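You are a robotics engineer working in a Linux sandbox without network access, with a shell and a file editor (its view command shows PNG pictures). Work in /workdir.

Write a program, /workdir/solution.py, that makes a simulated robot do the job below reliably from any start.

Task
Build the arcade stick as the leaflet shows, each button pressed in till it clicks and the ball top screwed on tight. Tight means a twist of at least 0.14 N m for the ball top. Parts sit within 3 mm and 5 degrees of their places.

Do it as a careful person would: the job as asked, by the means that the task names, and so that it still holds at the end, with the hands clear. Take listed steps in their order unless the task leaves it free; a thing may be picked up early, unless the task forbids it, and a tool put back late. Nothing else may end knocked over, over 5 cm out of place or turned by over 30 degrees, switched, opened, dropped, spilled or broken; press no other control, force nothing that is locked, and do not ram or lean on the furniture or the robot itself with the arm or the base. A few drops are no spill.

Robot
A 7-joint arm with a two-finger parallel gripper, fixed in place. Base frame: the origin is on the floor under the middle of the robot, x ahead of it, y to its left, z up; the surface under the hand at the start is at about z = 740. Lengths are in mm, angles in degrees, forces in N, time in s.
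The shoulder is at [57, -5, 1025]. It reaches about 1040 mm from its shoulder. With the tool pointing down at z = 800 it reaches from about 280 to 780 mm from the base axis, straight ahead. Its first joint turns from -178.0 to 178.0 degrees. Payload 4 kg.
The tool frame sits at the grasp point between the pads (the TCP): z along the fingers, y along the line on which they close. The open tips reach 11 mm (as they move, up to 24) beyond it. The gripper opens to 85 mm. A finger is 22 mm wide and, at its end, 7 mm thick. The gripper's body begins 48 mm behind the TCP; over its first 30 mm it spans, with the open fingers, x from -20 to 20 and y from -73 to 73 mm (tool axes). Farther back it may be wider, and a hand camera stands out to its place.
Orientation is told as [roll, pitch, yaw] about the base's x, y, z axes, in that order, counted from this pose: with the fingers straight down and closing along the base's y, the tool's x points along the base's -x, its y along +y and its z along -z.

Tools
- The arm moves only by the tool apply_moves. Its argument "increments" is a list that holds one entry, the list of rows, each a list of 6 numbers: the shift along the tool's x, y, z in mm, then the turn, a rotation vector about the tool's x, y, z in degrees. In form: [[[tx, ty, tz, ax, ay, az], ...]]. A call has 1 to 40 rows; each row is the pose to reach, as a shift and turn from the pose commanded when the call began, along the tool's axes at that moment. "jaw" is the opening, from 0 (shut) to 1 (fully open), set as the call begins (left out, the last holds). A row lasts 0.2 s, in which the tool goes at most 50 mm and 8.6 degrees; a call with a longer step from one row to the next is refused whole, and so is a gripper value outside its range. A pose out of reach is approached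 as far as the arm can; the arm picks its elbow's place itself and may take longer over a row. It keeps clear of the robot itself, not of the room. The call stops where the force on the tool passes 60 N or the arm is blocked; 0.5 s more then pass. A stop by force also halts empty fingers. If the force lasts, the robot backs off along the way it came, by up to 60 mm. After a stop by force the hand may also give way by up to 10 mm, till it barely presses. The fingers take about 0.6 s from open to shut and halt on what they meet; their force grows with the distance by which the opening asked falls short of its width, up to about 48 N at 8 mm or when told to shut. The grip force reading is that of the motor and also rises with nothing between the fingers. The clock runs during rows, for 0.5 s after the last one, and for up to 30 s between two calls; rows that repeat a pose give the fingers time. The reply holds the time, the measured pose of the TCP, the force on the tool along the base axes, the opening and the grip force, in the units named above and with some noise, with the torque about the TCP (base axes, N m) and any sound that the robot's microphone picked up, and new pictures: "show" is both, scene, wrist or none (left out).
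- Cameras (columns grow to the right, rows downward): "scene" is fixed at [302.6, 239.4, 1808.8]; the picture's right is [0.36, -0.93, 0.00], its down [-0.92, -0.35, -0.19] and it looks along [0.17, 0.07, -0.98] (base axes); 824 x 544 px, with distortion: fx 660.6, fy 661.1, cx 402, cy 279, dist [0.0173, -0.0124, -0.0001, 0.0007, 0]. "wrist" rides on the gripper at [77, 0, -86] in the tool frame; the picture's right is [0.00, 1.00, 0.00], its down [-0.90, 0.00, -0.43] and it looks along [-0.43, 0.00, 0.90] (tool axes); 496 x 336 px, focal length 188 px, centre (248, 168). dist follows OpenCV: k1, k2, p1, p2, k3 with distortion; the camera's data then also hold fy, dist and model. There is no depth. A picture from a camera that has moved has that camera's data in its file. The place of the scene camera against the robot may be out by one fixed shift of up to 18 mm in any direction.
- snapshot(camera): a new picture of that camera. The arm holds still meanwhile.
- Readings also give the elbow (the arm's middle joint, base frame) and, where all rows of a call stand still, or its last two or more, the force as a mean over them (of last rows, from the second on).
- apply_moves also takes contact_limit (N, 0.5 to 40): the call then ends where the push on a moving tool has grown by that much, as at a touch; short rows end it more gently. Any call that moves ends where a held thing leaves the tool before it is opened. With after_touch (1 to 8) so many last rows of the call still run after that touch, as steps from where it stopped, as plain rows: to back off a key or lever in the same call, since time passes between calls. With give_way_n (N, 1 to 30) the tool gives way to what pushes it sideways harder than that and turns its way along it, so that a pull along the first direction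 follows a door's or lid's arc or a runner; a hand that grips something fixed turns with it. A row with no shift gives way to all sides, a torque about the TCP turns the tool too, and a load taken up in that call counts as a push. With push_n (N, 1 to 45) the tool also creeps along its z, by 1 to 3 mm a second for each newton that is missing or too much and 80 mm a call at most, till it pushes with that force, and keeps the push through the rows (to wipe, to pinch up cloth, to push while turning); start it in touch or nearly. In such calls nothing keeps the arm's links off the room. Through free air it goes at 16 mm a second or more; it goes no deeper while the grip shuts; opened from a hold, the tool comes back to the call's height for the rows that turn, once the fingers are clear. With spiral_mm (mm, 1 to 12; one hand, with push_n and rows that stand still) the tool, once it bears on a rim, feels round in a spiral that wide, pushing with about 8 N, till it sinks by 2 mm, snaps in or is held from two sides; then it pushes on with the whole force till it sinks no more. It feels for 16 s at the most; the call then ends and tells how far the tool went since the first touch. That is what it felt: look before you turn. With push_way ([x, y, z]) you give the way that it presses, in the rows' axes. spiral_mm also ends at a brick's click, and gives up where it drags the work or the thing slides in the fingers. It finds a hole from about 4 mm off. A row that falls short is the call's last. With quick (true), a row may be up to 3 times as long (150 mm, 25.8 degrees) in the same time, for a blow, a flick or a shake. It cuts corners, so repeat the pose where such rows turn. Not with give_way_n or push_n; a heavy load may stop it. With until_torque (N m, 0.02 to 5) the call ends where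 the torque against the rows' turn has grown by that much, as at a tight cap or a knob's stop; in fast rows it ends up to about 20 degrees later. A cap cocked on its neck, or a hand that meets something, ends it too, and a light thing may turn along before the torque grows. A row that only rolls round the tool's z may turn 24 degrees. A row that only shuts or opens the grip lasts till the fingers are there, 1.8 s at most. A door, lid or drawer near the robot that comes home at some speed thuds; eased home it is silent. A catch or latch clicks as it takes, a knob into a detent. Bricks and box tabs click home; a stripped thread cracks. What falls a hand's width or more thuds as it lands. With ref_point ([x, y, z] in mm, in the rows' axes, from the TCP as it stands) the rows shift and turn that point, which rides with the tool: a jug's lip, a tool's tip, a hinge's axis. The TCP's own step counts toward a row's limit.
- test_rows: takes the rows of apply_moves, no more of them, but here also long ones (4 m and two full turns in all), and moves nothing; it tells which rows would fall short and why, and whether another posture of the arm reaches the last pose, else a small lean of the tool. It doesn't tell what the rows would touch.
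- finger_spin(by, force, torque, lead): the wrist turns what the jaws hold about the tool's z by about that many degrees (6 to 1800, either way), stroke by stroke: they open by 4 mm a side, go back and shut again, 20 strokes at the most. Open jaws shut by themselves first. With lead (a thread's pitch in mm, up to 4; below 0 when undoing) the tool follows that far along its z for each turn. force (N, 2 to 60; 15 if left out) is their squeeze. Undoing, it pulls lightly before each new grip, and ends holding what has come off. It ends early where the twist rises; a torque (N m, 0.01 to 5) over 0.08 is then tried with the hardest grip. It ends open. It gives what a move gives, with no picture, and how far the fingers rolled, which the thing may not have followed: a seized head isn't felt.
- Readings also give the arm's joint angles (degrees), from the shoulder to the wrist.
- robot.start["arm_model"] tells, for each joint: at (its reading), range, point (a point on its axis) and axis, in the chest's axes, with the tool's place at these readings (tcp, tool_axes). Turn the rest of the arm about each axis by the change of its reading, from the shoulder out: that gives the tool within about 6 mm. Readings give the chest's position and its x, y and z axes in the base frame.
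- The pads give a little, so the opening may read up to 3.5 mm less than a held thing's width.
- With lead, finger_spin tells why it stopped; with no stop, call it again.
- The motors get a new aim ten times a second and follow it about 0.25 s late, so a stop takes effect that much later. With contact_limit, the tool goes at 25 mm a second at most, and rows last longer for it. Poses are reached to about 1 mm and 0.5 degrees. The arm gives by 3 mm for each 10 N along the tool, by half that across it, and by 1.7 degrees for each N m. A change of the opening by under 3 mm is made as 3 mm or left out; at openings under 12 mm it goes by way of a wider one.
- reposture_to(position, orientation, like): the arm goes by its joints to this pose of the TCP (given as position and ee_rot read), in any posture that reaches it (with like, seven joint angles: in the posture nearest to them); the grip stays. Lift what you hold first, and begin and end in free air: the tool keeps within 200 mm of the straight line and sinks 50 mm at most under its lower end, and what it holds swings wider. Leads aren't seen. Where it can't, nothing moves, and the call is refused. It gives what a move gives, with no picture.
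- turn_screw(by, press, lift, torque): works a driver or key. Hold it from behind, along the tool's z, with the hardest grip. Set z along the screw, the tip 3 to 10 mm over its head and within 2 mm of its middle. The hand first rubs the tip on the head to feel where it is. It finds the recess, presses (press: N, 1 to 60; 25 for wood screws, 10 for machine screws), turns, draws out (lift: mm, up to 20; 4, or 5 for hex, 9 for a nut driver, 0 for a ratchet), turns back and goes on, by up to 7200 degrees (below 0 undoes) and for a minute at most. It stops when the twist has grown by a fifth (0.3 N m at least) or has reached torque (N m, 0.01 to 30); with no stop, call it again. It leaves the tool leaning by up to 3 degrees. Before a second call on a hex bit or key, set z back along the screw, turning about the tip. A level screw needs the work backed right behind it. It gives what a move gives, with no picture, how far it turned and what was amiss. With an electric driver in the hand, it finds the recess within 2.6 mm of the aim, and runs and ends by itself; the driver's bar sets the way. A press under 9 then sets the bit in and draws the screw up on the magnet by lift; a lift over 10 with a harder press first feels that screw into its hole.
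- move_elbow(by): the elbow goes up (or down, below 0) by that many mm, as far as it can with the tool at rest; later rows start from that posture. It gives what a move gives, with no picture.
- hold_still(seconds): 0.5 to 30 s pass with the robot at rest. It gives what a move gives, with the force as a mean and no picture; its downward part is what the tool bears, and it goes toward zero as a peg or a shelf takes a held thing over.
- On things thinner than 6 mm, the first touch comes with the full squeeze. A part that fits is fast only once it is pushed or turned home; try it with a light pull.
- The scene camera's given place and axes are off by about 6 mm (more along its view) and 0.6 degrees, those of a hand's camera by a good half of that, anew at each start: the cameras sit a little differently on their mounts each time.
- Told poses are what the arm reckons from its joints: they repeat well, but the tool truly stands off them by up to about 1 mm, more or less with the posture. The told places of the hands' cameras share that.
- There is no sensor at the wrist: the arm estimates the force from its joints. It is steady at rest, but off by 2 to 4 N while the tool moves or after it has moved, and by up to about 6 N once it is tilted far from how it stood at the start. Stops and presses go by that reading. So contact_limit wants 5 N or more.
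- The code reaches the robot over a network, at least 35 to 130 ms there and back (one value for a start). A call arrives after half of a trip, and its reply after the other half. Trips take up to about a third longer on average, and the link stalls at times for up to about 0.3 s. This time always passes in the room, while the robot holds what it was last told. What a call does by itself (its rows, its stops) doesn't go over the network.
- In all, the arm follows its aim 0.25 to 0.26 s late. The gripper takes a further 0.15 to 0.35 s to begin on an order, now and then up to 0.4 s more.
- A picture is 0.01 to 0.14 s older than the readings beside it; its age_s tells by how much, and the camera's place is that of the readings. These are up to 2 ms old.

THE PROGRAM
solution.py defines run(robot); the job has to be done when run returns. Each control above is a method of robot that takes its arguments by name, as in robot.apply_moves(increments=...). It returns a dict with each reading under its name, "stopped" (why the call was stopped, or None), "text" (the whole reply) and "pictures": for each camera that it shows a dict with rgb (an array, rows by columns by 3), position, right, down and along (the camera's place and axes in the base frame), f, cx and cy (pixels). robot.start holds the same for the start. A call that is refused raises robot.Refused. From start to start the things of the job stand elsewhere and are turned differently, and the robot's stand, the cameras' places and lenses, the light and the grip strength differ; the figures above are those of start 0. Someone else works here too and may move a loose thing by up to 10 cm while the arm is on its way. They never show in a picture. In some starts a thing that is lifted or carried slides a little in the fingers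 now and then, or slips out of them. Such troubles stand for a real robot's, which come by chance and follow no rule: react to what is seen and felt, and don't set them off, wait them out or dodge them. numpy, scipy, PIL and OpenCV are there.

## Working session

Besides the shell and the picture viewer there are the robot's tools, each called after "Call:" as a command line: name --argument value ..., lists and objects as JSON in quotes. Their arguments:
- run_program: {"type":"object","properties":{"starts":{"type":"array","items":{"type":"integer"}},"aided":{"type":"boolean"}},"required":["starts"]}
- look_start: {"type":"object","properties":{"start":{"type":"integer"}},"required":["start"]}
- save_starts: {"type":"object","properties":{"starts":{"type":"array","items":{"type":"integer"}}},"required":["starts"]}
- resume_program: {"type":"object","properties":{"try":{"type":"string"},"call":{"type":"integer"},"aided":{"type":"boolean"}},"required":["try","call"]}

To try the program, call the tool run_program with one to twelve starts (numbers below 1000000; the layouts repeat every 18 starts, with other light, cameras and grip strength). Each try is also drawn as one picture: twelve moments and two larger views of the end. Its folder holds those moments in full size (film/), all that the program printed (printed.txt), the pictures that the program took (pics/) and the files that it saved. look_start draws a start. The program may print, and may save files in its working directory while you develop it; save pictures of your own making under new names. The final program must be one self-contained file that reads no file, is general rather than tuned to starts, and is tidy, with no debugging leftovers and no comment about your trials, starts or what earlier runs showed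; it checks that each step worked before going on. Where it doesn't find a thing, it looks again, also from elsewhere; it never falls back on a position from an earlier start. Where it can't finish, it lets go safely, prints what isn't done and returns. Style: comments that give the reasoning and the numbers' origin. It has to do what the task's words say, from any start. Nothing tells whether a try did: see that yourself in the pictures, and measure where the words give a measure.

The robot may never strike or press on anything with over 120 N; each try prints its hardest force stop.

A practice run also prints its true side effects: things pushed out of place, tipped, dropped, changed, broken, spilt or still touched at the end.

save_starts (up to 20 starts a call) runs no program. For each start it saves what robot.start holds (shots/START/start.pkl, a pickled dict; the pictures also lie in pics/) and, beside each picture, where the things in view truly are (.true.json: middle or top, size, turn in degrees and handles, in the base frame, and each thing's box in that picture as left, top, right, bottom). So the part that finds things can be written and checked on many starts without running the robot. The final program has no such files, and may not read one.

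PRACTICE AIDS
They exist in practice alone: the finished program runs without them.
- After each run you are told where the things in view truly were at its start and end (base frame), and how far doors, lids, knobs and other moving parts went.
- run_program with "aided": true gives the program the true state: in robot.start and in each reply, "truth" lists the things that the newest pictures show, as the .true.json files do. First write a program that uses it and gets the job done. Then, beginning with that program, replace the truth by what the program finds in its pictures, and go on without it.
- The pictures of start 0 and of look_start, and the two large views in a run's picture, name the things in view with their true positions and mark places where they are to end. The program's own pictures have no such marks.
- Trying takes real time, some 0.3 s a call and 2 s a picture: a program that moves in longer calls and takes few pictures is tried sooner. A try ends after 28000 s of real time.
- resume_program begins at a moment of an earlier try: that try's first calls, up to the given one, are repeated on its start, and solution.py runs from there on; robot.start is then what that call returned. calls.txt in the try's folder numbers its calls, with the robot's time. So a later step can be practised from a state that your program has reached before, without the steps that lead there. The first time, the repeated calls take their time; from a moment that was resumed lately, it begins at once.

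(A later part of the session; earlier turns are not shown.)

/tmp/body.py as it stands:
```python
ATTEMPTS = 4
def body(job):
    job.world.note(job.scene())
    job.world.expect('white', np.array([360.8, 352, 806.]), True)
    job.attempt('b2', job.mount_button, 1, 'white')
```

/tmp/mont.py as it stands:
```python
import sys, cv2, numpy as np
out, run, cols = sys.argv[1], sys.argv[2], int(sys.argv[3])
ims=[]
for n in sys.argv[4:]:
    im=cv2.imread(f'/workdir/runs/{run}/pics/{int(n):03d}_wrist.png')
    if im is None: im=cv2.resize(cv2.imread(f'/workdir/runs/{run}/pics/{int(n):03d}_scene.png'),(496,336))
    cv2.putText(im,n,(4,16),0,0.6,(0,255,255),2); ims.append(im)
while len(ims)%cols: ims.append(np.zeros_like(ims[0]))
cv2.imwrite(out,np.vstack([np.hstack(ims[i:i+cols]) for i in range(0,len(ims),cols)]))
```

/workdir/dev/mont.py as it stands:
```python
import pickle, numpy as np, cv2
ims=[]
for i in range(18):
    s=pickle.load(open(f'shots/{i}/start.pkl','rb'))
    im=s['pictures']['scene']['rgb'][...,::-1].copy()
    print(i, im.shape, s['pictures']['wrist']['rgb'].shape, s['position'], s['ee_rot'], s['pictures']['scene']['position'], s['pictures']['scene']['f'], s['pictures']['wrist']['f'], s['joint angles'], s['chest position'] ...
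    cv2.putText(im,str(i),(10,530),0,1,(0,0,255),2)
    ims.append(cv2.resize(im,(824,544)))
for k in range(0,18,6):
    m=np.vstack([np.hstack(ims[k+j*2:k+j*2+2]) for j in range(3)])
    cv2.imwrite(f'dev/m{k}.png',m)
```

Call:
run_program --starts '[1036,1037,1038,1039,1040,1041,1042,1043,1044,1045,1046,1047]'

```text
start 1036: the program ran to its end; ended at 762 s after 262 calls; force stops 0; side effects: none; picture: runs/042_start1036/film.png
truly, at the start (base frame, mm): arcade stick case middle [474.0, 456.0, 784.0], turned -166.0 degrees; shaft sleeve middle [145.0, 691.0, 753.0], turned 61.0 degrees; dust washer middle [369.0, 740.0, 762.0], turned -49.0 degrees; red button middle [862.0, 285.0, 752.0], turned -69.0 degrees; yellow button middle [771.0, 161.0, 752.0], turned 176.0 degrees; green button middle [769.0, 471.0, 752.0], turned 40.0 degrees; blue button middle [711.0, 76.0, 752.0], turned 46.0 degrees; green button middle [791.0, 363.0, 752.0], turned -5.0 degrees; blue button middle [571.0, 227.0, 752.0], turned 50.0 degrees; red button middle [652.0, 123.0, 752.0], turned 2.0 degrees; yellow button middle [685.0, 373.0, 752.0], turned -159.0 degrees; white button middle [248.0, 667.0, 752.0], turned 43.0 degrees; white button middle [161.0, 774.0, 752.0], turned -99.0 degrees; white button middle [314.0, 595.0, 752.0], turned 92.0 degrees; ball top middle [236.0, 518.0, 757.0], turned -163.0 degrees
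truly, at the end (base frame, mm): arcade stick case middle [474.0, 456.0, 784.0], turned -166.0 degrees; dust washer middle [559.0, 491.0, 793.0], turned -70.0 degrees; red button middle [407.0, 464.0, 787.0], turned -64.0 degrees; yellow button middle [369.0, 461.0, 787.0], turned 130.0 degrees; green button middle [418.0, 423.0, 787.0], turned 51.0 degrees; blue button middle [444.0, 473.0, 787.0], turned 108.0 degrees; green button middle [477.0, 496.0, 787.0], turned 28.0 degrees; blue button middle [379.0, 420.0, 787.0], turned 57.0 degrees; red button middle [487.0, 455.0, 787.0], turned 37.0 degrees; yellow button middle [455.0, 433.0, 787.0], turned -114.0 degrees; white button middle [431.0, 371.0, 787.0], turned 8.0 degrees; white button middle [394.0, 362.0, 787.0], turned -152.0 degrees; white button middle [468.0, 380.0, 787.0], turned 71.0 degrees; ball top middle [561.0, 491.0, 836.0], turned 174.0 degrees; peg block middle [369.0, 740.0, 752.0], turned -49.0 degrees; leaflet middle [753.0, 709.0, 873.0], turned -44.0 degrees
The arcade stick is built.

start 1037: the program ran to its end; ended at 872 s after 304 calls; force stops 0; side effects: none; picture: runs/042_start1037/film.png
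truly, at the start (base frame, mm): arcade stick case middle [360.0, 389.0, 784.0], turned -45.0 degrees; shaft sleeve middle [232.0, 518.0, 753.0], turned -111.0 degrees; dust washer middle [217.0, 685.0, 762.0], turned -6.0 degrees; red button middle [532.0, 192.0, 752.0], turned 74.0 degrees; yellow button middle [597.0, 315.0, 752.0], turned -82.0 degrees; green button middle [648.0, 11.0, 752.0], turned 164.0 degrees; blue button middle [691.0, 168.0, 752.0], turned -7.0 degrees; green button middle [472.0, 107.0, 752.0], turned 23.0 degrees; blue button middle [348.0, 187.0, 752.0], turned -20.0 degrees; red button middle [598.0, 59.0, 752.0], turned -6.0 degrees; yellow button middle [641.0, 243.0, 752.0], turned -164.0 degrees; white button middle [272.0, 255.0, 752.0], turned 83.0 degrees; white button middle [44.0, 657.0, 752.0], turned -52.0 degrees; white button middle [135.0, 560.0, 752.0], turned -175.0 degrees; ball top middle [129.0, 765.0, 756.0], turned 31.0 degrees
truly, at the end (base frame, mm): arcade stick case middle [422.0, 391.0, 784.0], turned -46.0 degrees; dust washer middle [350.0, 448.0, 793.0], turned -29.0 degrees; red button middle [416.0, 402.0, 787.0], turned 103.0 degrees; yellow button middle [470.0, 297.0, 787.0], turned -116.0 degrees; green button middle [386.0, 373.0, 787.0], turned -151.0 degrees; blue button middle [422.0, 356.0, 787.0], turned -23.0 degrees; green button middle [478.0, 358.0, 787.0], turned -16.0 degrees; blue button middle [500.0, 326.0, 787.0], turned 37.0 degrees; red button middle [448.0, 329.0, 787.0], turned 87.0 degrees; yellow button middle [452.0, 385.0, 787.0], turned 174.0 degrees; white button middle [491.0, 422.0, 787.0], turned 70.0 degrees; white button middle [544.0, 368.0, 787.0], turned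 -158.0 degrees; white button middle [517.0, 395.0, 787.0], turned 89.0 degrees; ball top middle [350.0, 449.0, 836.0], turned -14.0 degrees; leaflet middle [579.0, 583.0, 873.0], turned -42.0 degrees; peg block middle [217.0, 685.0, 752.0], turned -6.0 degrees
The arcade stick is built.

start 1038: the program ran to its end; ended at 848 s after 299 calls; force stops 0; side effects: none; picture: runs/042_start1038/film.png
truly, at the start (base frame, mm): arcade stick case middle [496.0, 366.0, 784.0], turned -63.0 degrees; shaft sleeve middle [169.0, 622.0, 753.0], turned 143.0 degrees; dust washer middle [290.0, 606.0, 762.0], turned -30.0 degrees; red button middle [845.0, 191.0, 752.0], turned 149.0 degrees; yellow button middle [599.0, 155.0, 752.0], turned 43.0 degrees; green button middle [730.0, 247.0, 752.0], turned -149.0 degrees; blue button middle [862.0, 95.0, 752.0], turned 70.0 degrees; green button middle [648.0, 51.0, 752.0], turned -108.0 degrees; blue button middle [854.0, 301.0, 752.0], turned 40.0 degrees; red button middle [770.0, 140.0, 752.0], turned -94.0 degrees; yellow button middle [646.0, 200.0, 752.0], turned 136.0 degrees; white button middle [458.0, 771.0, 752.0], turned 0.0 degrees; white button middle [230.0, 736.0, 752.0], turned 48.0 degrees; white button middle [448.0, 621.0, 752.0], turned -100.0 degrees; ball top middle [396.0, 660.0, 757.0], turned 169.0 degrees
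truly, at the end (base frame, mm): arcade stick case middle [496.0, 366.0, 784.0], turned -63.0 degrees; shaft sleeve middle [443.0, 442.0, 805.0], turned 140.0 degrees; dust washer middle [443.0, 442.0, 793.0], turned -55.0 degrees; red button middle [503.0, 299.0, 787.0], turned -151.0 degrees; yellow button middle [515.0, 262.0, 787.0], turned 99.0 degrees; green button middle [540.0, 318.0, 787.0], turned -69.0 degrees; blue button middle [485.0, 333.0, 787.0], turned 152.0 degrees; green button middle [456.0, 359.0, 787.0], turned -68.0 degrees; blue button middle [552.0, 281.0, 787.0], turned 142.0 degrees; red button middle [494.0, 378.0, 787.0], turned -58.0 degrees; yellow button middle [523.0, 352.0, 787.0], turned 102.0 degrees; white button middle [606.0, 309.0, 787.0], turned -177.0 degrees; white button middle [588.0, 343.0, 787.0], turned 46.0 degrees; white button middle [571.0, 376.0, 787.0], turned -125.0 degrees; ball top middle [443.0, 442.0, 836.0], turned 155.0 degrees; leaflet middle [733.0, 595.0, 873.0], turned -55.0 degrees
The arcade stick is built.

start 1039: the program ran to its end; ended at 835 s after 282 calls; force stops 0; side effects: none; picture: runs/042_start1039/film.png
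truly, at the start (base frame, mm): arcade stick case middle [502.0, 460.0, 784.0], turned -45.0 degrees; shaft sleeve middle [177.0, 685.0, 753.0], turned -153.0 degrees; dust washer middle [314.0, 672.0, 762.0], turned -47.0 degrees; red button middle [678.0, 136.0, 752.0], turned -170.0 degrees; yellow button middle [612.0, 584.0, 752.0], turned 15.0 degrees; green button middle [490.0, 253.0, 752.0], turned 95.0 degrees; blue button middle [702.0, 72.0, 752.0], turned 49.0 degrees; green button middle [789.0, 315.0, 752.0], turned 146.0 degrees; blue button middle [670.0, 338.0, 752.0], turned 101.0 degrees; red button middle [574.0, 187.0, 752.0], turned 130.0 degrees; yellow button middle [662.0, 513.0, 752.0], turned -30.0 degrees; white button middle [543.0, 648.0, 752.0], turned -170.0 degrees; white button middle [422.0, 695.0, 752.0], turned 177.0 degrees; white button middle [304.0, 557.0, 752.0], turned 174.0 degrees; ball top middle [344.0, 757.0, 757.0], turned 128.0 degrees
truly, at the end (base frame, mm): arcade stick case middle [502.0, 457.0, 784.0], turned -45.0 degrees; dust washer middle [429.0, 513.0, 793.0], turned -69.0 degrees; red button middle [529.0, 396.0, 787.0], turned 120.0 degrees; yellow button middle [532.0, 452.0, 787.0], turned -17.0 degrees; green button middle [559.0, 425.0, 787.0], turned 49.0 degrees; blue button middle [581.0, 394.0, 787.0], turned 16.0 degrees; green button middle [466.0, 439.0, 787.0], turned 165.0 degrees; blue button middle [502.0, 423.0, 787.0], turned 116.0 degrees; red button middle [496.0, 469.0, 787.0], turned 163.0 degrees; yellow button middle [551.0, 364.0, 787.0], turned 20.0 degrees; white button middle [571.0, 490.0, 787.0], turned 180.0 degrees; white button middle [597.0, 463.0, 787.0], turned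 173.0 degrees; white button middle [624.0, 436.0, 787.0], turned 66.0 degrees; ball top middle [429.0, 514.0, 836.0], turned 145.0 degrees; peg block middle [314.0, 672.0, 752.0], turned -47.0 degrees; leaflet middle [812.0, 627.0, 873.0], turned -38.0 degrees
button 10 (red): the red part is no longer where it was
The arcade stick is built.

start 1040: the program ran to its end; ended at 808 s after 291 calls; force stops 0; side effects: none; picture: runs/042_start1040/film.png
truly, at the start (base frame, mm): arcade stick case middle [396.0, 424.0, 784.0], turned -45.0 degrees; shaft sleeve middle [107.0, 665.0, 753.0], turned 27.0 degrees; dust washer middle [235.0, 672.0, 762.0], turned -56.0 degrees; red button middle [464.0, 157.0, 752.0], turned -128.0 degrees; yellow button middle [284.0, 312.0, 752.0], turned 179.0 degrees; green button middle [728.0, 371.0, 752.0], turned -169.0 degrees; blue button middle [348.0, 256.0, 752.0], turned 109.0 degrees; green button middle [565.0, 293.0, 752.0], turned 58.0 degrees; blue button middle [669.0, 420.0, 752.0], turned -111.0 degrees; red button middle [702.0, 120.0, 752.0], turned 154.0 degrees; yellow button middle [632.0, 268.0, 752.0], turned -128.0 degrees; white button middle [152.0, 551.0, 752.0], turned 179.0 degrees; white button middle [233.0, 374.0, 752.0], turned 126.0 degrees; white button middle [135.0, 483.0, 752.0], turned 43.0 degrees; ball top middle [229.0, 841.0, 756.0], turned 128.0 degrees; peg block middle [235.0, 672.0, 752.0], turned -56.0 degrees
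truly, at the end (base frame, mm): arcade stick case middle [396.0, 425.0, 784.0], turned -45.0 degrees; dust washer middle [322.0, 481.0, 793.0], turned -72.0 degrees; red button middle [390.0, 436.0, 787.0], turned -90.0 degrees; yellow button middle [426.0, 420.0, 787.0], turned 133.0 degrees; green button middle [360.0, 406.0, 787.0], turned -137.0 degrees; blue button middle [476.0, 362.0, 787.0], turned 173.0 degrees; green button middle [453.0, 393.0, 787.0], turned 148.0 degrees; blue button middle [396.0, 390.0, 787.0], turned -129.0 degrees; red button middle [423.0, 363.0, 787.0], turned 143.0 degrees; yellow button middle [446.0, 332.0, 787.0], turned -61.0 degrees; white button middle [491.0, 431.0, 787.0], turned 85.0 degrees; white button middle [518.0, 404.0, 787.0], turned 49.0 degrees; white button middle [464.0, 458.0, 787.0], turned 8.0 degrees; ball top middle [322.0, 481.0, 836.0], turned 77.0 degrees; peg block middle [235.0, 672.0, 752.0], turned -56.0 degrees; leaflet middle [554.0, 740.0, 873.0], turned -50.0 degrees
The arcade stick is built.

start 1041: the program ran to its end; ended at 765 s after 257 calls; force stops 0; side effects: none; picture: runs/042_start1041/film.png
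truly, at the start (base frame, mm): arcade stick case middle [537.0, 354.0, 784.0], turned -45.0 degrees; shaft sleeve middle [261.0, 463.0, 753.0], turned 74.0 degrees; dust washer middle [389.0, 586.0, 762.0], turned -48.0 degrees; red button middle [572.0, 100.0, 752.0], turned 102.0 degrees; yellow button middle [778.0, 229.0, 752.0], turned -118.0 degrees; green button middle [756.0, 109.0, 752.0], turned -132.0 degrees; blue button middle [590.0, 523.0, 752.0], turned 82.0 degrees; green button middle [669.0, 35.0, 752.0], turned 36.0 degrees; blue button middle [637.0, 138.0, 752.0], turned -1.0 degrees; red button middle [796.0, -17.0, 752.0], turned -54.0 degrees; yellow button middle [863.0, 74.0, 752.0], turned 53.0 degrees; white button middle [316.0, 512.0, 752.0], turned 137.0 degrees; white button middle [538.0, 617.0, 752.0], turned 119.0 degrees; white button middle [422.0, 716.0, 752.0], turned -57.0 degrees; ball top middle [232.0, 646.0, 757.0], turned 13.0 degrees; peg block middle [389.0, 586.0, 752.0], turned -48.0 degrees
truly, at the end (base frame, mm): arcade stick case middle [537.0, 353.0, 784.0], turned -45.0 degrees; dust washer middle [463.0, 410.0, 793.0], turned -64.0 degrees; red button middle [531.0, 364.0, 787.0], turned 137.0 degrees; yellow button middle [567.0, 347.0, 787.0], turned -136.0 degrees; green button middle [594.0, 320.0, 787.0], turned -155.0 degrees; blue button middle [616.0, 289.0, 787.0], turned 12.0 degrees; green button middle [501.0, 334.0, 787.0], turned 62.0 degrees; blue button middle [537.0, 318.0, 787.0], turned -5.0 degrees; red button middle [564.0, 291.0, 787.0], turned 36.0 degrees; yellow button middle [586.0, 260.0, 787.0], turned 32.0 degrees; white button middle [659.0, 331.0, 787.0], turned 58.0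 degrees; white button middle [606.0, 385.0, 787.0], turned 96.0 degrees; white button middle [632.0, 358.0, 787.0], turned -59.0 degrees; ball top middle [464.0, 410.0, 836.0], turned -22.0 degrees; peg block middle [389.0, 586.0, 752.0], turned -48.0 degrees; leaflet middle [779.0, 615.0, 873.0], turned -50.0 degrees
The arcade stick is built.

start 1042: the program ran to its end; ended at 772 s after 253 calls; force stops 0; side effects: none; picture: runs/042_start1042/film.png
truly, at the start (base frame, mm): arcade stick case middle [446.0, 408.0, 784.0], turned -33.0 degrees; shaft sleeve middle [111.0, 680.0, 753.0], turned 174.0 degrees; dust washer middle [262.0, 686.0, 762.0], turned -56.0 degrees; red button middle [526.0, 194.0, 752.0], turned -13.0 degrees; yellow button middle [572.0, 142.0, 752.0], turned 123.0 degrees; green button middle [626.0, 495.0, 752.0], turned -34.0 degrees; blue button middle [704.0, 227.0, 752.0], turned 129.0 degrees; green button middle [643.0, 92.0, 752.0], turned -32.0 degrees; blue button middle [708.0, 71.0, 752.0], turned 70.0 degrees; red button middle [669.0, 281.0, 752.0], turned 86.0 degrees; yellow button middle [618.0, 192.0, 752.0], turned 103.0 degrees; white button middle [243.0, 544.0, 752.0], turned 32.0 degrees; white button middle [357.0, 723.0, 752.0], turned 23.0 degrees; white button middle [200.0, 604.0, 752.0], turned -50.0 degrees; ball top middle [139.0, 545.0, 757.0], turned -69.0 degrees
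truly, at the end (base frame, mm): arcade stick case middle [446.0, 408.0, 784.0], turned -33.0 degrees; shaft sleeve middle [363.0, 448.0, 805.0], turned 139.0 degrees; dust washer middle [364.0, 448.0, 793.0], turned -77.0 degrees; red button middle [438.0, 418.0, 787.0], turned -21.0 degrees; yellow button middle [514.0, 328.0, 787.0], turned -158.0 degrees; green button middle [509.0, 389.0, 787.0], turned -82.0 degrees; blue button middle [537.0, 363.0, 787.0], turned 95.0 degrees; green button middle [415.0, 383.0, 787.0], turned 4.0 degrees; blue button middle [454.0, 374.0, 787.0], turned 78.0 degrees; red button middle [486.0, 354.0, 787.0], turned 65.0 degrees; yellow button middle [477.0, 410.0, 787.0], turned 98.0 degrees; white button middle [506.0, 455.0, 787.0], turned -2.0 degrees; white button middle [570.0, 413.0, 787.0], turned -33.0 degrees; white button middle [538.0, 434.0, 787.0], turned -127.0 degrees; ball top middle [363.0, 448.0, 836.0], turned -96.0 degrees; leaflet middle [668.0, 703.0, 873.0], turned -57.0 degrees
The arcade stick is built.

start 1043: the program ran to its end; ended at 798 s after 268 calls; force stops 0; side effects: none; picture: runs/042_start1043/film.png
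truly, at the start (base frame, mm): arcade stick case middle [502.0, 389.0, 784.0], turned -45.0 degrees; shaft sleeve middle [157.0, 520.0, 753.0], turned 163.0 degrees; dust washer middle [271.0, 565.0, 762.0], turned -12.0 degrees; red button middle [801.0, 127.0, 752.0], turned 177.0 degrees; yellow button middle [506.0, 191.0, 752.0], turned -148.0 degrees; green button middle [767.0, 196.0, 752.0], turned -172.0 degrees; blue button middle [639.0, 221.0, 752.0], turned -103.0 degrees; green button middle [791.0, 324.0, 752.0], turned -40.0 degrees; blue button middle [688.0, 154.0, 752.0], turned -4.0 degrees; red button middle [770.0, 59.0, 752.0], turned -87.0 degrees; yellow button middle [697.0, 298.0, 752.0], turned 57.0 degrees; white button middle [407.0, 262.0, 752.0], turned -129.0 degrees; white button middle [413.0, 656.0, 752.0], turned 105.0 degrees; white button middle [204.0, 457.0, 752.0], turned -44.0 degrees; ball top middle [193.0, 705.0, 757.0], turned -79.0 degrees
truly, at the end (base frame, mm): arcade stick case middle [502.0, 389.0, 784.0], turned -45.0 degrees; shaft sleeve middle [428.0, 445.0, 805.0], turned 126.0 degrees; dust washer middle [427.0, 445.0, 793.0], turned -29.0 degrees; red button middle [496.0, 401.0, 787.0], turned -146.0 degrees; yellow button middle [532.0, 384.0, 787.0], turned 176.0 degrees; green button middle [466.0, 371.0, 787.0], turned -143.0 degrees; blue button middle [582.0, 326.0, 787.0], turned -152.0 degrees; green button middle [559.0, 358.0, 787.0], turned -79.0 degrees; blue button middle [502.0, 355.0, 787.0], turned -1.0 degrees; red button middle [529.0, 328.0, 787.0], turned 1.0 degrees; yellow button middle [552.0, 297.0, 787.0], turned 168.0 degrees; white button middle [570.0, 423.0, 787.0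], turned -126.0 degrees; white button middle [597.0, 396.0, 787.0], turned 34.0 degrees; white button middle [624.0, 369.0, 787.0], turned -123.0 degrees; ball top middle [428.0, 446.0, 836.0], turned -107.0 degrees; leaflet middle [688.0, 652.0, 873.0], turned -56.0 degrees
The arcade stick is built.

start 1044: the program ran to its end; ended at 772 s after 270 calls; force stops 0; side effects: none; picture: runs/042_start1044/film.png
truly, at the start (base frame, mm): arcade stick case middle [431.0, 389.0, 784.0], turned -45.0 degrees; shaft sleeve middle [300.0, 571.0, 753.0], turned -16.0 degrees; dust washer middle [200.0, 605.0, 762.0], turned -34.0 degrees; red button middle [649.0, 252.0, 752.0], turned -152.0 degrees; yellow button middle [598.0, 150.0, 752.0], turned -161.0 degrees; green button middle [300.0, 298.0, 752.0], turned -178.0 degrees; blue button middle [610.0, 430.0, 752.0], turned -131.0 degrees; green button middle [710.0, 65.0, 752.0], turned 45.0 degrees; blue button middle [562.0, 228.0, 752.0], turned 105.0 degrees; red button middle [662.0, 90.0, 752.0], turned 37.0 degrees; yellow button middle [480.0, 170.0, 752.0], turned -42.0 degrees; white button middle [64.0, 520.0, 752.0], turned -131.0 degrees; white button middle [358.0, 666.0, 752.0], turned -122.0 degrees; white button middle [227.0, 373.0, 752.0], turned -79.0 degrees; ball top middle [267.0, 697.0, 757.0], turned -1.0 degrees
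truly, at the end (base frame, mm): arcade stick case middle [431.0, 389.0, 784.0], turned -45.0 degrees; shaft sleeve middle [358.0, 445.0, 805.0], turned -21.0 degrees; dust washer middle [358.0, 445.0, 793.0], turned -49.0 degrees; red button middle [426.0, 400.0, 787.0], turned -123.0 degrees; yellow button middle [481.0, 297.0, 787.0], turned -91.0 degrees; green button middle [488.0, 357.0, 787.0], turned 109.0 degrees; blue button middle [511.0, 326.0, 787.0], turned 168.0 degrees; green button middle [396.0, 371.0, 787.0], turned 96.0 degrees; blue button middle [432.0, 354.0, 787.0], turned 128.0 degrees; red button middle [459.0, 328.0, 787.0], turned 119.0 degrees; yellow button middle [462.0, 384.0, 787.0], turned -110.0 degrees; white button middle [554.0, 369.0, 787.0], turned 125.0 degrees; white button middle [527.0, 396.0, 787.0], turned 167.0 degrees; white button middle [500.0, 422.0, 787.0], turned -101.0 degrees; ball top middle [358.0, 446.0, 836.0], turned -17.0 degrees; peg block middle [200.0, 605.0, 752.0], turned -34.0 degrees
The arcade stick is built.

start 1045: the program ran to its end; ended at 917 s after 332 calls; force stops 0; side effects: none; picture: runs/042_start1045/film.png
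truly, at the start (base frame, mm): arcade stick case middle [431.0, 531.0, 784.0], turned -45.0 degrees; shaft sleeve middle [279.0, 863.0, 753.0], turned 99.0 degrees; dust washer middle [249.0, 799.0, 762.0], turned -42.0 degrees; red button middle [530.0, 641.0, 752.0], turned -122.0 degrees; yellow button middle [281.0, 447.0, 752.0], turned 67.0 degrees; green button middle [643.0, 247.0, 752.0], turned -95.0 degrees; blue button middle [662.0, 384.0, 752.0], turned -124.0 degrees; green button middle [691.0, 294.0, 752.0], turned -126.0 degrees; blue button middle [500.0, 264.0, 752.0], turned 87.0 degrees; red button middle [540.0, 350.0, 752.0], turned -85.0 degrees; yellow button middle [608.0, 418.0, 752.0], turned 4.0 degrees; white button middle [263.0, 655.0, 752.0], turned 40.0 degrees; white button middle [228.0, 612.0, 752.0], turned -154.0 degrees; white button middle [433.0, 792.0, 752.0], turned 94.0 degrees; ball top middle [200.0, 721.0, 757.0], turned 53.0 degrees
truly, at the end (base frame, mm): arcade stick case middle [431.0, 531.0, 784.0], turned -45.0 degrees; dust washer middle [357.0, 588.0, 793.0], turned -57.0 degrees; red button middle [426.0, 542.0, 787.0], turned -112.0 degrees; yellow button middle [481.0, 438.0, 787.0], turned 89.0 degrees; green button middle [396.0, 512.0, 787.0], turned -57.0 degrees; blue button middle [511.0, 468.0, 787.0], turned -53.0 degrees; green button middle [489.0, 499.0, 787.0], turned -47.0 degrees; blue button middle [432.0, 496.0, 787.0], turned 71.0 degrees; red button middle [459.0, 469.0, 787.0], turned 21.0 degrees; yellow button middle [462.0, 526.0, 787.0], turned 17.0 degrees; white button middle [500.0, 564.0, 787.0], turned -16.0 degrees; white button middle [527.0, 537.0, 787.0], turned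 -162.0 degrees; white button middle [554.0, 510.0, 787.0], turned 161.0 degrees; ball top middle [358.0, 587.0, 836.0], turned 39.0 degrees; leaflet middle [687.0, 777.0, 873.0], turned -36.0 degrees; peg block middle [249.0, 799.0, 752.0], turned -42.0 degrees
button 11 (yellow): no yellow part is to be seen
The arcade stick is built.

start 1046: the program ran to its end; ended at 758 s after 266 calls; force stops 0; side effects: none; picture: runs/042_start1046/film.png
truly, at the start (base frame, mm): arcade stick case middle [396.0, 424.0, 784.0], turned -45.0 degrees; shaft sleeve middle [336.0, 680.0, 753.0], turned 63.0 degrees; dust washer middle [224.0, 656.0, 762.0], turned -57.0 degrees; red button middle [590.0, 181.0, 752.0], turned 6.0 degrees; yellow button middle [717.0, 305.0, 752.0], turned -6.0 degrees; green button middle [627.0, 389.0, 752.0], turned 152.0 degrees; blue button middle [499.0, 530.0, 752.0], turned -158.0 degrees; green button middle [520.0, 202.0, 752.0], turned -92.0 degrees; blue button middle [735.0, 234.0, 752.0], turned 69.0 degrees; red button middle [601.0, 321.0, 752.0], turned 8.0 degrees; yellow button middle [494.0, 101.0, 752.0], turned -139.0 degrees; white button middle [342.0, 273.0, 752.0], turned -165.0 degrees; white button middle [291.0, 322.0, 752.0], turned 108.0 degrees; white button middle [66.0, 543.0, 752.0], turned 172.0 degrees; ball top middle [119.0, 730.0, 757.0], turned -35.0 degrees
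truly, at the end (base frame, mm): arcade stick case middle [396.0, 424.0, 784.0], turned -45.0 degrees; dust washer middle [323.0, 481.0, 793.0], turned -65.0 degrees; red button middle [424.0, 363.0, 787.0], turned 77.0 degrees; yellow button middle [446.0, 332.0, 787.0], turned 61.0 degrees; green button middle [453.0, 393.0, 787.0], turned 94.0 degrees; blue button middle [476.0, 362.0, 787.0], turned -110.0 degrees; green button middle [361.0, 406.0, 787.0], turned -70.0 degrees; blue button middle [397.0, 390.0, 787.0], turned 56.0 degrees; red button middle [390.0, 436.0, 787.0], turned 36.0 degrees; yellow button middle [426.0, 419.0, 787.0], turned -145.0 degrees; white button middle [491.0, 431.0, 787.0], turned 138.0 degrees; white button middle [464.0, 458.0, 787.0], turned 98.0 degrees; white button middle [518.0, 404.0, 787.0], turned 68.0 degrees; ball top middle [322.0, 481.0, 836.0], turned -93.0 degrees; peg block middle [224.0, 656.0, 752.0], turned -57.0 degrees; leaflet middle [556.0, 736.0, 873.0], turned -38.0 degrees
The arcade stick is built.

start 1047: the program ran to its end; ended at 484 s after 198 calls; force stops 0; side effects: none; picture: runs/042_start1047/film.png
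truly, at the start (base frame, mm): arcade stick case middle [499.0, 373.0, 784.0], turned 128.0 degrees; shaft sleeve middle [238.0, 693.0, 753.0], turned 21.0 degrees; dust washer middle [312.0, 601.0, 762.0], turned -40.0 degrees; red button middle [615.0, 207.0, 752.0], turned -107.0 degrees; yellow button middle [687.0, 182.0, 752.0], turned -124.0 degrees; green button middle [594.0, 111.0, 752.0], turned -73.0 degrees; blue button middle [644.0, 70.0, 752.0], turned -3.0 degrees; green button middle [429.0, 201.0, 752.0], turned 112.0 degrees; blue button middle [773.0, 152.0, 752.0], turned 6.0 degrees; red button middle [580.0, 2.0, 752.0], turned -77.0 degrees; yellow button middle [665.0, 253.0, 752.0], turned 88.0 degrees; white button middle [190.0, 604.0, 752.0], turned 37.0 degrees; white button middle [336.0, 277.0, 752.0], turned -34.0 degrees; white button middle [194.0, 529.0, 752.0], turned 58.0 degrees; ball top middle [255.0, 385.0, 757.0], turned -38.0 degrees
truly, at the end (base frame, mm): arcade stick case middle [499.0, 373.0, 784.0], turned 128.0 degrees; shaft sleeve middle [238.0, 693.0, 753.0], turned 21.0 degrees; dust washer middle [312.0, 601.0, 762.0], turned -40.0 degrees; red button middle [503.0, 361.0, 787.0], turned -36.0 degrees; yellow button middle [687.0, 182.0, 752.0], turned -124.0 degrees; green button middle [537.0, 387.0, 787.0], turned -38.0 degrees; blue button middle [427.0, 445.0, 787.0], turned 81.0 degrees; green button middle [446.0, 412.0, 787.0], turned -179.0 degrees; blue button middle [601.0, 239.0, 756.0], turned -175.0 degrees; red button middle [580.0, 2.0, 752.0], turned -77.0 degrees; yellow button middle [470.0, 382.0, 787.0], turned 110.0 degrees; white button middle [404.0, 379.0, 787.0], turned 55.0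 degrees; white button middle [380.0, 408.0, 787.0], turned 11.0 degrees; white button middle [427.0, 349.0, 787.0], turned 28.0 degrees; ball top middle [255.0, 385.0, 757.0], turned -38.0 degrees; leaflet middle [743.0, 471.0, 873.0], turned -44.0 degrees
button 9 (blue): the part slipped out of the fingers
button 9 (blue): the blue part lies where it can not be gripped
button 9 (blue): the blue part lies where it can not be gripped
button 9 (blue): the blue part lies where it can not be gripped
button 9 (blue): the blue part lies where it can not be gripped
button 9 (blue): the blue part lies where it can not be gripped
button 9 (blue): the blue part lies where it can not be gripped
button 9 (blue): the blue part lies where it can not be gripped
Stopped: button 9 (blue) failed 8 times.
Not done: button 9 (blue), button 10 (red), button 11 (yellow), the sleeve, the washer, the ball top.
```

View /workdir/runs/042_start1047/film.png

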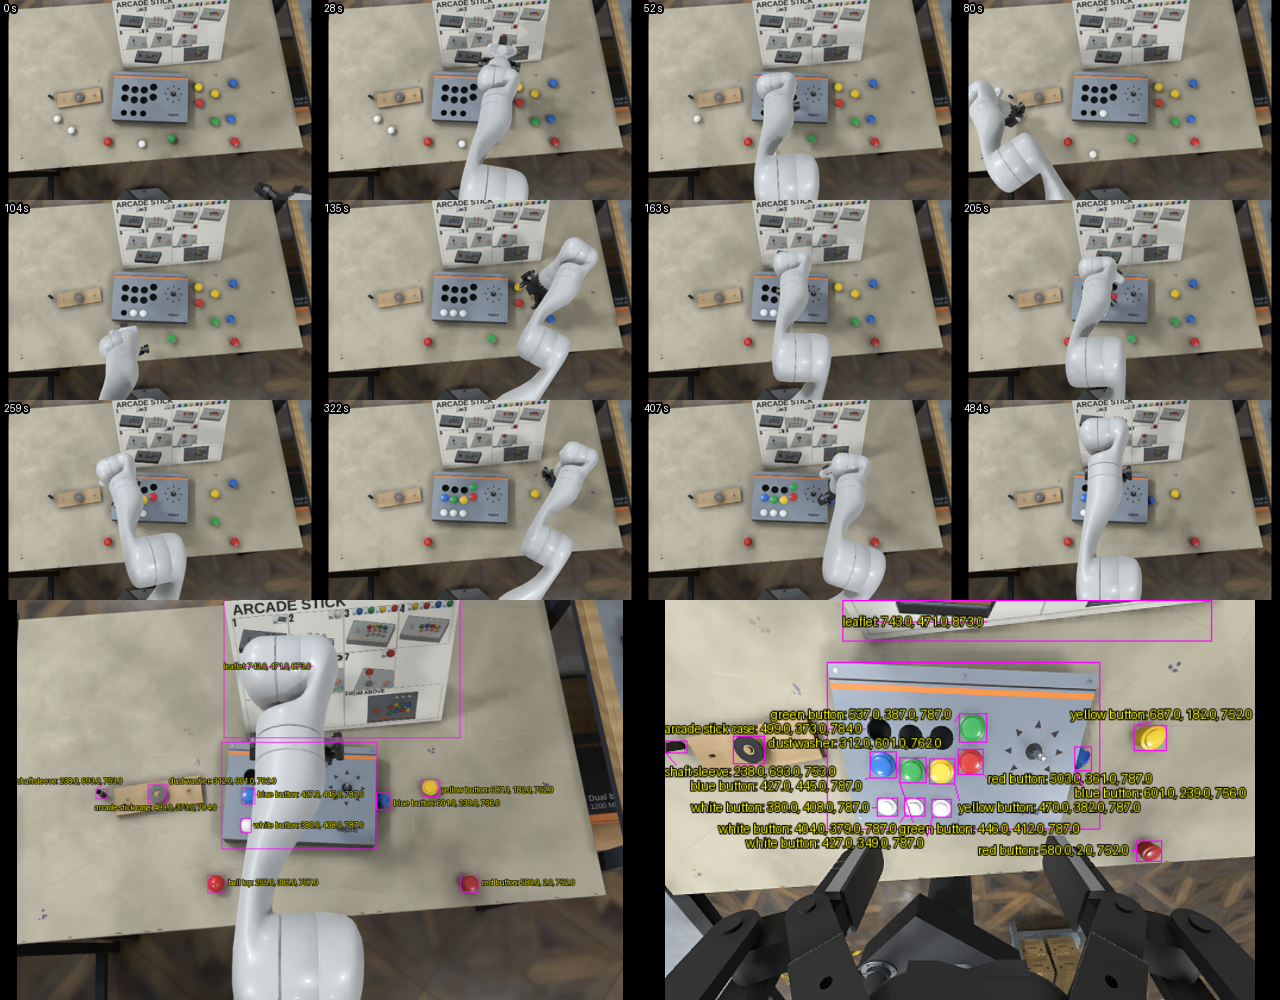

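```bash
cd /workdir && ls runs/042_start1047/pics | tail -30 && tail -40 runs/042_start1047/calls.txt; cat dev/tail.py; cat dev/r_head.py; cat dev/mk.sh; ls dev
```

```text
219_wrist.json
219_wrist.png
220_wrist.json
220_wrist.png
221_wrist.json
221_wrist.png
222_wrist.json
222_wrist.png
225_wrist.json
225_wrist.png
226_wrist.json
226_wrist.png
227_wrist.json
227_wrist.png
228_wrist.json
228_wrist.png
229_wrist.json
229_wrist.png
232_wrist.json
232_wrist.png
233_wrist.json
233_wrist.png
234_wrist.json
234_wrist.png
235_wrist.json
235_wrist.png
236_wrist.json
236_wrist.png
238_wrist.json
238_wrist.png
159 348.0 s apply_moves
160 348.8 s apply_moves
161 351.6 s apply_moves
162 355.5 s apply_moves
163 358.3 s apply_moves
164 360.8 s apply_moves
165 364.6 s apply_moves
166 369.6 s apply_moves
167 372.5 s apply_moves
168 376.3 s apply_moves
169 379.1 s apply_moves
170 381.9 s apply_moves
171 385.9 s apply_moves
172 390.8 s apply_moves
173 393.4 s apply_moves
174 397.3 s apply_moves
175 400.4 s apply_moves
176 403.3 s apply_moves
177 407.4 s apply_moves
178 412.5 s apply_moves
179 415.3 s apply_moves
180 419.5 s apply_moves
181 422.3 s apply_moves
182 424.8 s apply_moves
183 428.6 s apply_moves
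184 433.7 s apply_moves
185 436.5 s apply_moves
186 440.4 s apply_moves
187 443.5 s apply_moves
188 446.4 s apply_moves
189 450.6 s apply_moves
190 455.5 s apply_moves
191 458.4 s apply_moves
192 462.7 s apply_moves
193 465.5 s apply_moves
194 468.4 s apply_moves
195 471.9 s apply_moves
196 476.9 s apply_moves
197 479.6 s apply_moves
198 483.5 s apply_moves


# ======== development logging only
import pickle, inspect, time, traceback, copy, zlib
np.set_printoptions(precision=1, suppress=True, linewidth=250)
LOG, TXT, JOB = [], [], []
def note(*a): TXT.append(' '.join(str(x) for x in a))
class Proxy:
    def __init__(s, r): s.r, s.start, s.Refused, s.n, s.truth = r, r.start, r.Refused, 0, r.start.get('truth'); s.keep('start', {}, r.start)
    def keep(s, name, kw, rep):
        tag = '/'.join(f.function for f in inspect.stack(0)[::-1] if f.function not in ('run','_run','keep','call','build','attempt','follow','<module>','wrapped','__init__') and 'solution' in f.filename or False)
        j = JOB[0] if JOB else None
        d = {k: v for k, v in rep.items() if k not in ('pictures', 'text')}
        d.update(n=s.n, tag=tag, name=name, kw={k: v for k, v in kw.items() if k != 'increments'})
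        if rep.get('pictures'):
            d['pictures'] = {c: {**p, 'rgb': cv2.imencode('.png', p['rgb'])[1]} for c, p in rep['pictures'].items()}
            if j: d['state'] = copy.deepcopy(dict(mount=j.mount, tints=j.tints, held=j.held and (j.held.kind, j.held.at, j.held.axis), case=j.world and j.world.case, leaflet=j.world and j.world.leaflet, filled=j.world and j.world.filled, parts=j.world and [(p.look, p.kind, p.at, p.axis, p.floor) for p in j.world.parts], top=j.world and j.world.top, fence=j.world and j.world.fence, block=j.world and j.world.block, dropped=j.world and j.world.dropped))
        if rep.get('truth'): s.truth = rep['truth']
        LOG.append(d)
        if name not in ('start', 'snapshot'):
            ex = {k: v for k, v in rep.items() if k in ('heard', 'fingers rolled', 'the tool went since the first touch') or 'reach' in k}
            note(' ', s.n, rep['time_s'], '/'.join(tag.split('/')[-4:]), rep['position'], 'F', rep['wrist_force'], 'w', rep['gripper_width'], 'q', [round(q) for q in rep['joint angles']][2:], (rep['stopped'] or '')[:70], ex or '')
    def __getattr__(s, name):
        def call(**kw):
            rep = getattr(s.r, name)(**kw); s.n += 1; s.keep(name, kw, rep); return rep
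        return call
def near(job, at):
    T = [t for t in job.robot.truth or [] if 'case' not in t['name'] and 'block' not in t['name']]
    if not T: return ''
    t = min(T, key=lambda t: apart(np.array(t['centre']), at))
    return f"TRUE {t['name']} d={np.array(t['centre']) - at} tilt {t['tilt']} yaw {t['yaw']}"
def watch(owner, name, say):
    f = getattr(owner, name) if owner else globals()[name]
    def wrapped(*a, **k):
        r = f(*a, **k); note(name.upper(), say(r, *a)); return r
    setattr(owner, name, wrapped) if owner else globals().__setitem__(name, wrapped)
watch(None, 'fit_part', lambda r, p: f'{p.kind} {p.at} {p.axis} views {len(p.outlines)} misfit {r[0]:.2f} lead {r[1]:.2f} {near(JOB[0], p.at)}')
watch(Job, 'look_again', lambda r, j, p: f'{p.kind} {p.at} {near(j, p.at)}')
watch(None, 'calibrate', lambda r, *a: f'{r[0].round(2).tolist()} {r[1]} {r[2]:.2f} {len(a[0])}')
watch(None, 'track_case', lambda r, v, c, *a: f'{r} {None if r is None else r - c} ' + str([(t["centre"], t["yaw"]) for t in JOB[0].robot.truth or [] if 'case' in t['name']]))
watch(None, 'find_leaflet', lambda r, *a: f'{r[0]} {r[1]:.2f}')
watch(None, 'read_colours', lambda r, *a: r)
watch(None, 'find_thread', lambda r, *a: f'az {heading(r[0]):.0f} el {np.degrees(np.arcsin(r[0][2])):.0f} {r[1]:.2f}')
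watch(Job, 'ball_axis', lambda r, j, b: f'az {heading(r):.0f} tilt {angle_between(r, UP):.0f} {near(j, b.at)}')
watch(Job, 'line_up', lambda r, j, *a: f'{j.held} {posture((j.arm.at, r))[3:]} HELD {j.arm.at + j.arm.axes @ j.held.at} {near(j, j.arm.at + j.arm.axes @ j.held.at)}')
watch(Job, 'grip', lambda r, j, p, ax: f'{p.kind} r {apart(p.at, SHOULDER):.0f} {posture((p.at, ax))[3:]}')
watch(None, 'sleeve_width', lambda r, *a: f'{r:.1f}')
watch(None, 'washer_share', lambda r, *a: f'{r:.2f}')
watch(None, 'shows_button', lambda r, *a: f'{r} {a[2:]}')
watch(Job, 'ball_height', lambda r, *a: f'{r}')
_init = Job.__init__
def _i(s, r): JOB.append(s); s.world = s.held = None; _init(s, r)
Job.__init__ = _i
_print = print
def print(*a): note('>>>', *a); _print(LOG[-1]['n'], *a)
_run = run
def run(robot):
    try: _run(Proxy(robot))
    except Exception: print(traceback.format_exc()[-500:])
    finally:
        pickle.dump(LOG, open('log.pkl', 'wb')); open('log.txt', 'w').write('\n'.join(TXT))

def make(robot):
    job = Job(robot)
    job.mount = np.array([0.16199716895070515, 2.6873109207763317, -4.977539456443207, 0.08542173650826669, 0.008196705923181443, -0.31465819564042596]); job.tints = {k: np.array(v) for k, v in {'wrist': [0.02018341541290284, -0.1204350185394287], 'scene': [0.012500000000000093, -0.11749999999999991]}.items()}
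    job.world = World(np.array([474.3683049087717, 455.8496522895352, 791.2307303991894, -165.5448196788628])); job.world.leaflet = np.array([689.0199458092135, 638.6725984652074, 739.2307303991894, 47.09147931660705]); job.world.filled = {0: 'white', 1: 'white', 2: 'white', 3: 'red', 4: 'yellow', 5: 'green', 6: 'blue', 7: 'green', 8: 'blue', 9: 'red', 10: 'yellow'}
    job.world.wanted -= set(BLACK)
    return job
#!/bin/sh
cd /workdir; cat src/a_head.py src/b_see.py src/c_world.py src/d_arm.py src/e_job.py > dev/sol.py
cat dev/sol.py "$@" > solution.py
python -c "import ast;ast.parse(open('/workdir/solution.py').read())"
arm0.py
base.py
chk.py
clean_v1.py
clean_v2.py
clean_v3.py
drop.py
e1.py
e2.py
e3.py
e4.py
e5.py
e6.py
exp1.py
f.sh
falses.py
geo.py
l.png
m0.png
m12.png
m6.png
mk.sh
mont.py
panel.npy
pics.py
r_head.py
r_tail.py
res.py
rp.py
s.png
sheet.py
slides.py
sol.py
sum.sh
t.py
t1.py
t2.py
t_tail.py
tail.py
tbl.py
truth.py
vis.py
wh.py
```

```bash
cd /workdir && cat dev/drop.py | head -60; echo ------; cat dev/res.py | head -40; echo -----; cat dev/r_tail.py; echo ----; cat /tmp/ed.py; cat py; nproc
```

```text
DROP = dict(white=.3, red=.15, yellow=.15, green=.15, blue=.15, sleeve=.6, washer=.6, ball=.5)
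_follow, RNG, DONE = Arm.follow, [], {}
def follow(self, poses, *a, **k):
    j = JOB[0]
    if j.held and any(f.function == 'line_up' for f in inspect.stack(0)) and id(j.held) not in DONE:
        if not RNG: RNG.append(np.random.default_rng(int(abs(j.robot.start['position'][0]) * 10 + abs(j.robot.start['position'][1]) * 1000 + j.robot.start['pictures']['wrist']['rgb'].sum() % 1000)))
        rng = RNG[0]; step = j.undone[0]; DONE[id(j.held)] = j.held
        if step not in DONE and rng.random() < DROP[j.held.kind]:
            DONE[step] = 1
            mode = rng.choice(['move', 'move', 'move', 'lean', 'hole'])
            if mode == 'hole' and j.held.kind in BUTTONS and len(j.world.empty) > 1:
                _follow(self, poses); h = rng.choice(j.world.empty[1:])
                goal = place(j.world.case, HOLES[h] + (rng.normal() * 2, rng.normal() * 2, 36)) - self.axes @ j.held.at
                _follow(self, route(self.pose, (goal, self.axes), 30))
                self.grip = None; self.stay(3, opening=self.opening + 14); self.stay(3, opening=0)
                raise Mishap(f'INJECTED drop over hole {h}')
            n = rng.integers(1, len(poses) - 1); _follow(self, poses[:n])
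            if mode == 'lean':
                at, ax = self.pose; pose = (at + 20 * UP, ax @ turn((0, 35, 0)))
                if strain(pose) < np.inf and j.world.clearance(j.body(60) @ pose[1].T + pose[0]) > 8: _follow(self, route(self.pose, pose, 20))
                self.grip = None; self.stay(3, opening=self.opening + 14)
            else:
                self.grip = None; _follow(self, poses[n:n + 4], opening=self.opening + 14)
            self.stay(3, opening=0)
            raise Mishap(f'INJECTED drop {mode}')
    return _follow(self, poses, *a, **k)
Arm.follow = follow
------
# res.py run n body.py -> dev/r_tail.py : restores the job's state of that call, then runs body(job)
from rp import *
L=log(sys.argv[1]); n=int(sys.argv[2])
s=[d for k,d in sorted(L.items()) if k<=n and 'state' in d][-1]['state']
open('/workdir/dev/r_tail.py','w').write(f'''
def _run(robot):
    job = Job(robot)
    job.mount = np.array({s['mount'].tolist()}); job.tints = {{k: np.array(v) for k, v in {({k:v.tolist() for k,v in s['tints'].items()})}.items()}}
    job.world = World(np.array({s['case'].tolist()})); job.world.leaflet = np.array({s['leaflet'].tolist()}); job.world.filled = {s['filled']}
    body(job)
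def tr(job, word, at, r=40):
    return [(t['centre'], t['tilt']) for t in job.robot.truth or [] if word in t['name'] and apart(np.array(t['centre']), at) < r]
'''+open(sys.argv[3]).read())
-----

def make(robot):
    job = Job(robot)
    job.mount = np.array([0.16199716895070515, 2.6873109207763317, -4.977539456443207, 0.08542173650826669, 0.008196705923181443, -0.31465819564042596]); job.tints = {k: np.array(v) for k, v in {'wrist': [0.02018341541290284, -0.1204350185394287], 'scene': [0.012500000000000093, -0.11749999999999991]}.items()}
    job.world = World(np.array([474.3683049087717, 455.8496522895352, 791.2307303991894, -165.5448196788628])); job.world.leaflet = np.array([689.0199458092135, 638.6725984652074, 739.2307303991894, 47.09147931660705]); job.world.filled = {0: 'white', 1: 'white', 2: 'white', 3: 'red', 4: 'yellow', 5: 'green', 6: 'blue', 7: 'green', 8: 'blue', 9: 'red', 10: 'yellow'}
    job.world.wanted -= set(BLACK)
    return job
def _run(robot):
    job = make(robot)
    job.world.note(job.scene())
    job.attempt('the ball top', lambda again: job.mount_ball(True))
    job.withdraw()
----
import re
def sub(f, a, b, n=1):
    s = open('/workdir/src/' + f).read()
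    assert s.count(a) >= 1, (f, a)
    assert n != 1 or s.count(a) == 1, (f, a, s.count(a))
    open('/workdir/src/' + f, 'w').write(s.replace(a, b))
def between(f, a, b, new):
    s = open('/workdir/src/' + f).read()
    i = s.index(a); j = s.index(b, i) if b else len(s)
    open('/workdir/src/' + f, 'w').write(s[:i] + new + s[j:])
#!/bin/sh
PYTHONPATH=/workdir/dev:$PYTHONPATH exec python "$@"
2
```

```bash
cd /workdir && ./py /tmp/mont.py /tmp/m.png 042_start1047 2 233 234 235 236; ls runs/042_start1047/pics | grep png | tr '\n' ' '
```

```text
000_scene.png 000_wrist.png 003_wrist.png 004_wrist.png 005_wrist.png 007_wrist.png 008_wrist.png 010_wrist.png 011_scene.png 012_wrist.png 013_wrist.png 015_wrist.png 022_wrist.png 035_wrist.png 036_wrist.png 043_wrist.png 056_wrist.png 057_wrist.png 064_wrist.png 076_wrist.png 077_wrist.png 079_wrist.png 085_wrist.png 098_wrist.png 099_wrist.png 101_wrist.png 107_wrist.png 121_wrist.png 122_wrist.png 128_wrist.png 140_wrist.png 142_wrist.png 147_wrist.png 160_wrist.png 161_wrist.png 167_wrist.png 179_wrist.png 180_wrist.png 188_wrist.png 189_wrist.png 190_wrist.png 191_wrist.png 192_wrist.png 195_wrist.png 197_wrist.png 198_wrist.png 199_wrist.png 200_wrist.png 202_wrist.png 204_wrist.png 205_wrist.png 206_wrist.png 207_wrist.png 209_wrist.png 211_wrist.png 212_wrist.png 213_wrist.png 214_wrist.png 216_wrist.png 218_wrist.png 219_wrist.png 220_wrist.png 221_wrist.png 222_wrist.png 225_wrist.png 226_wrist.png 227_wrist.png 228_wrist.png 229_wrist.png 232_wrist.png 233_wrist.png 234_wrist.png 235_wrist.png 236_wrist.png 238_wrist.png 
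```

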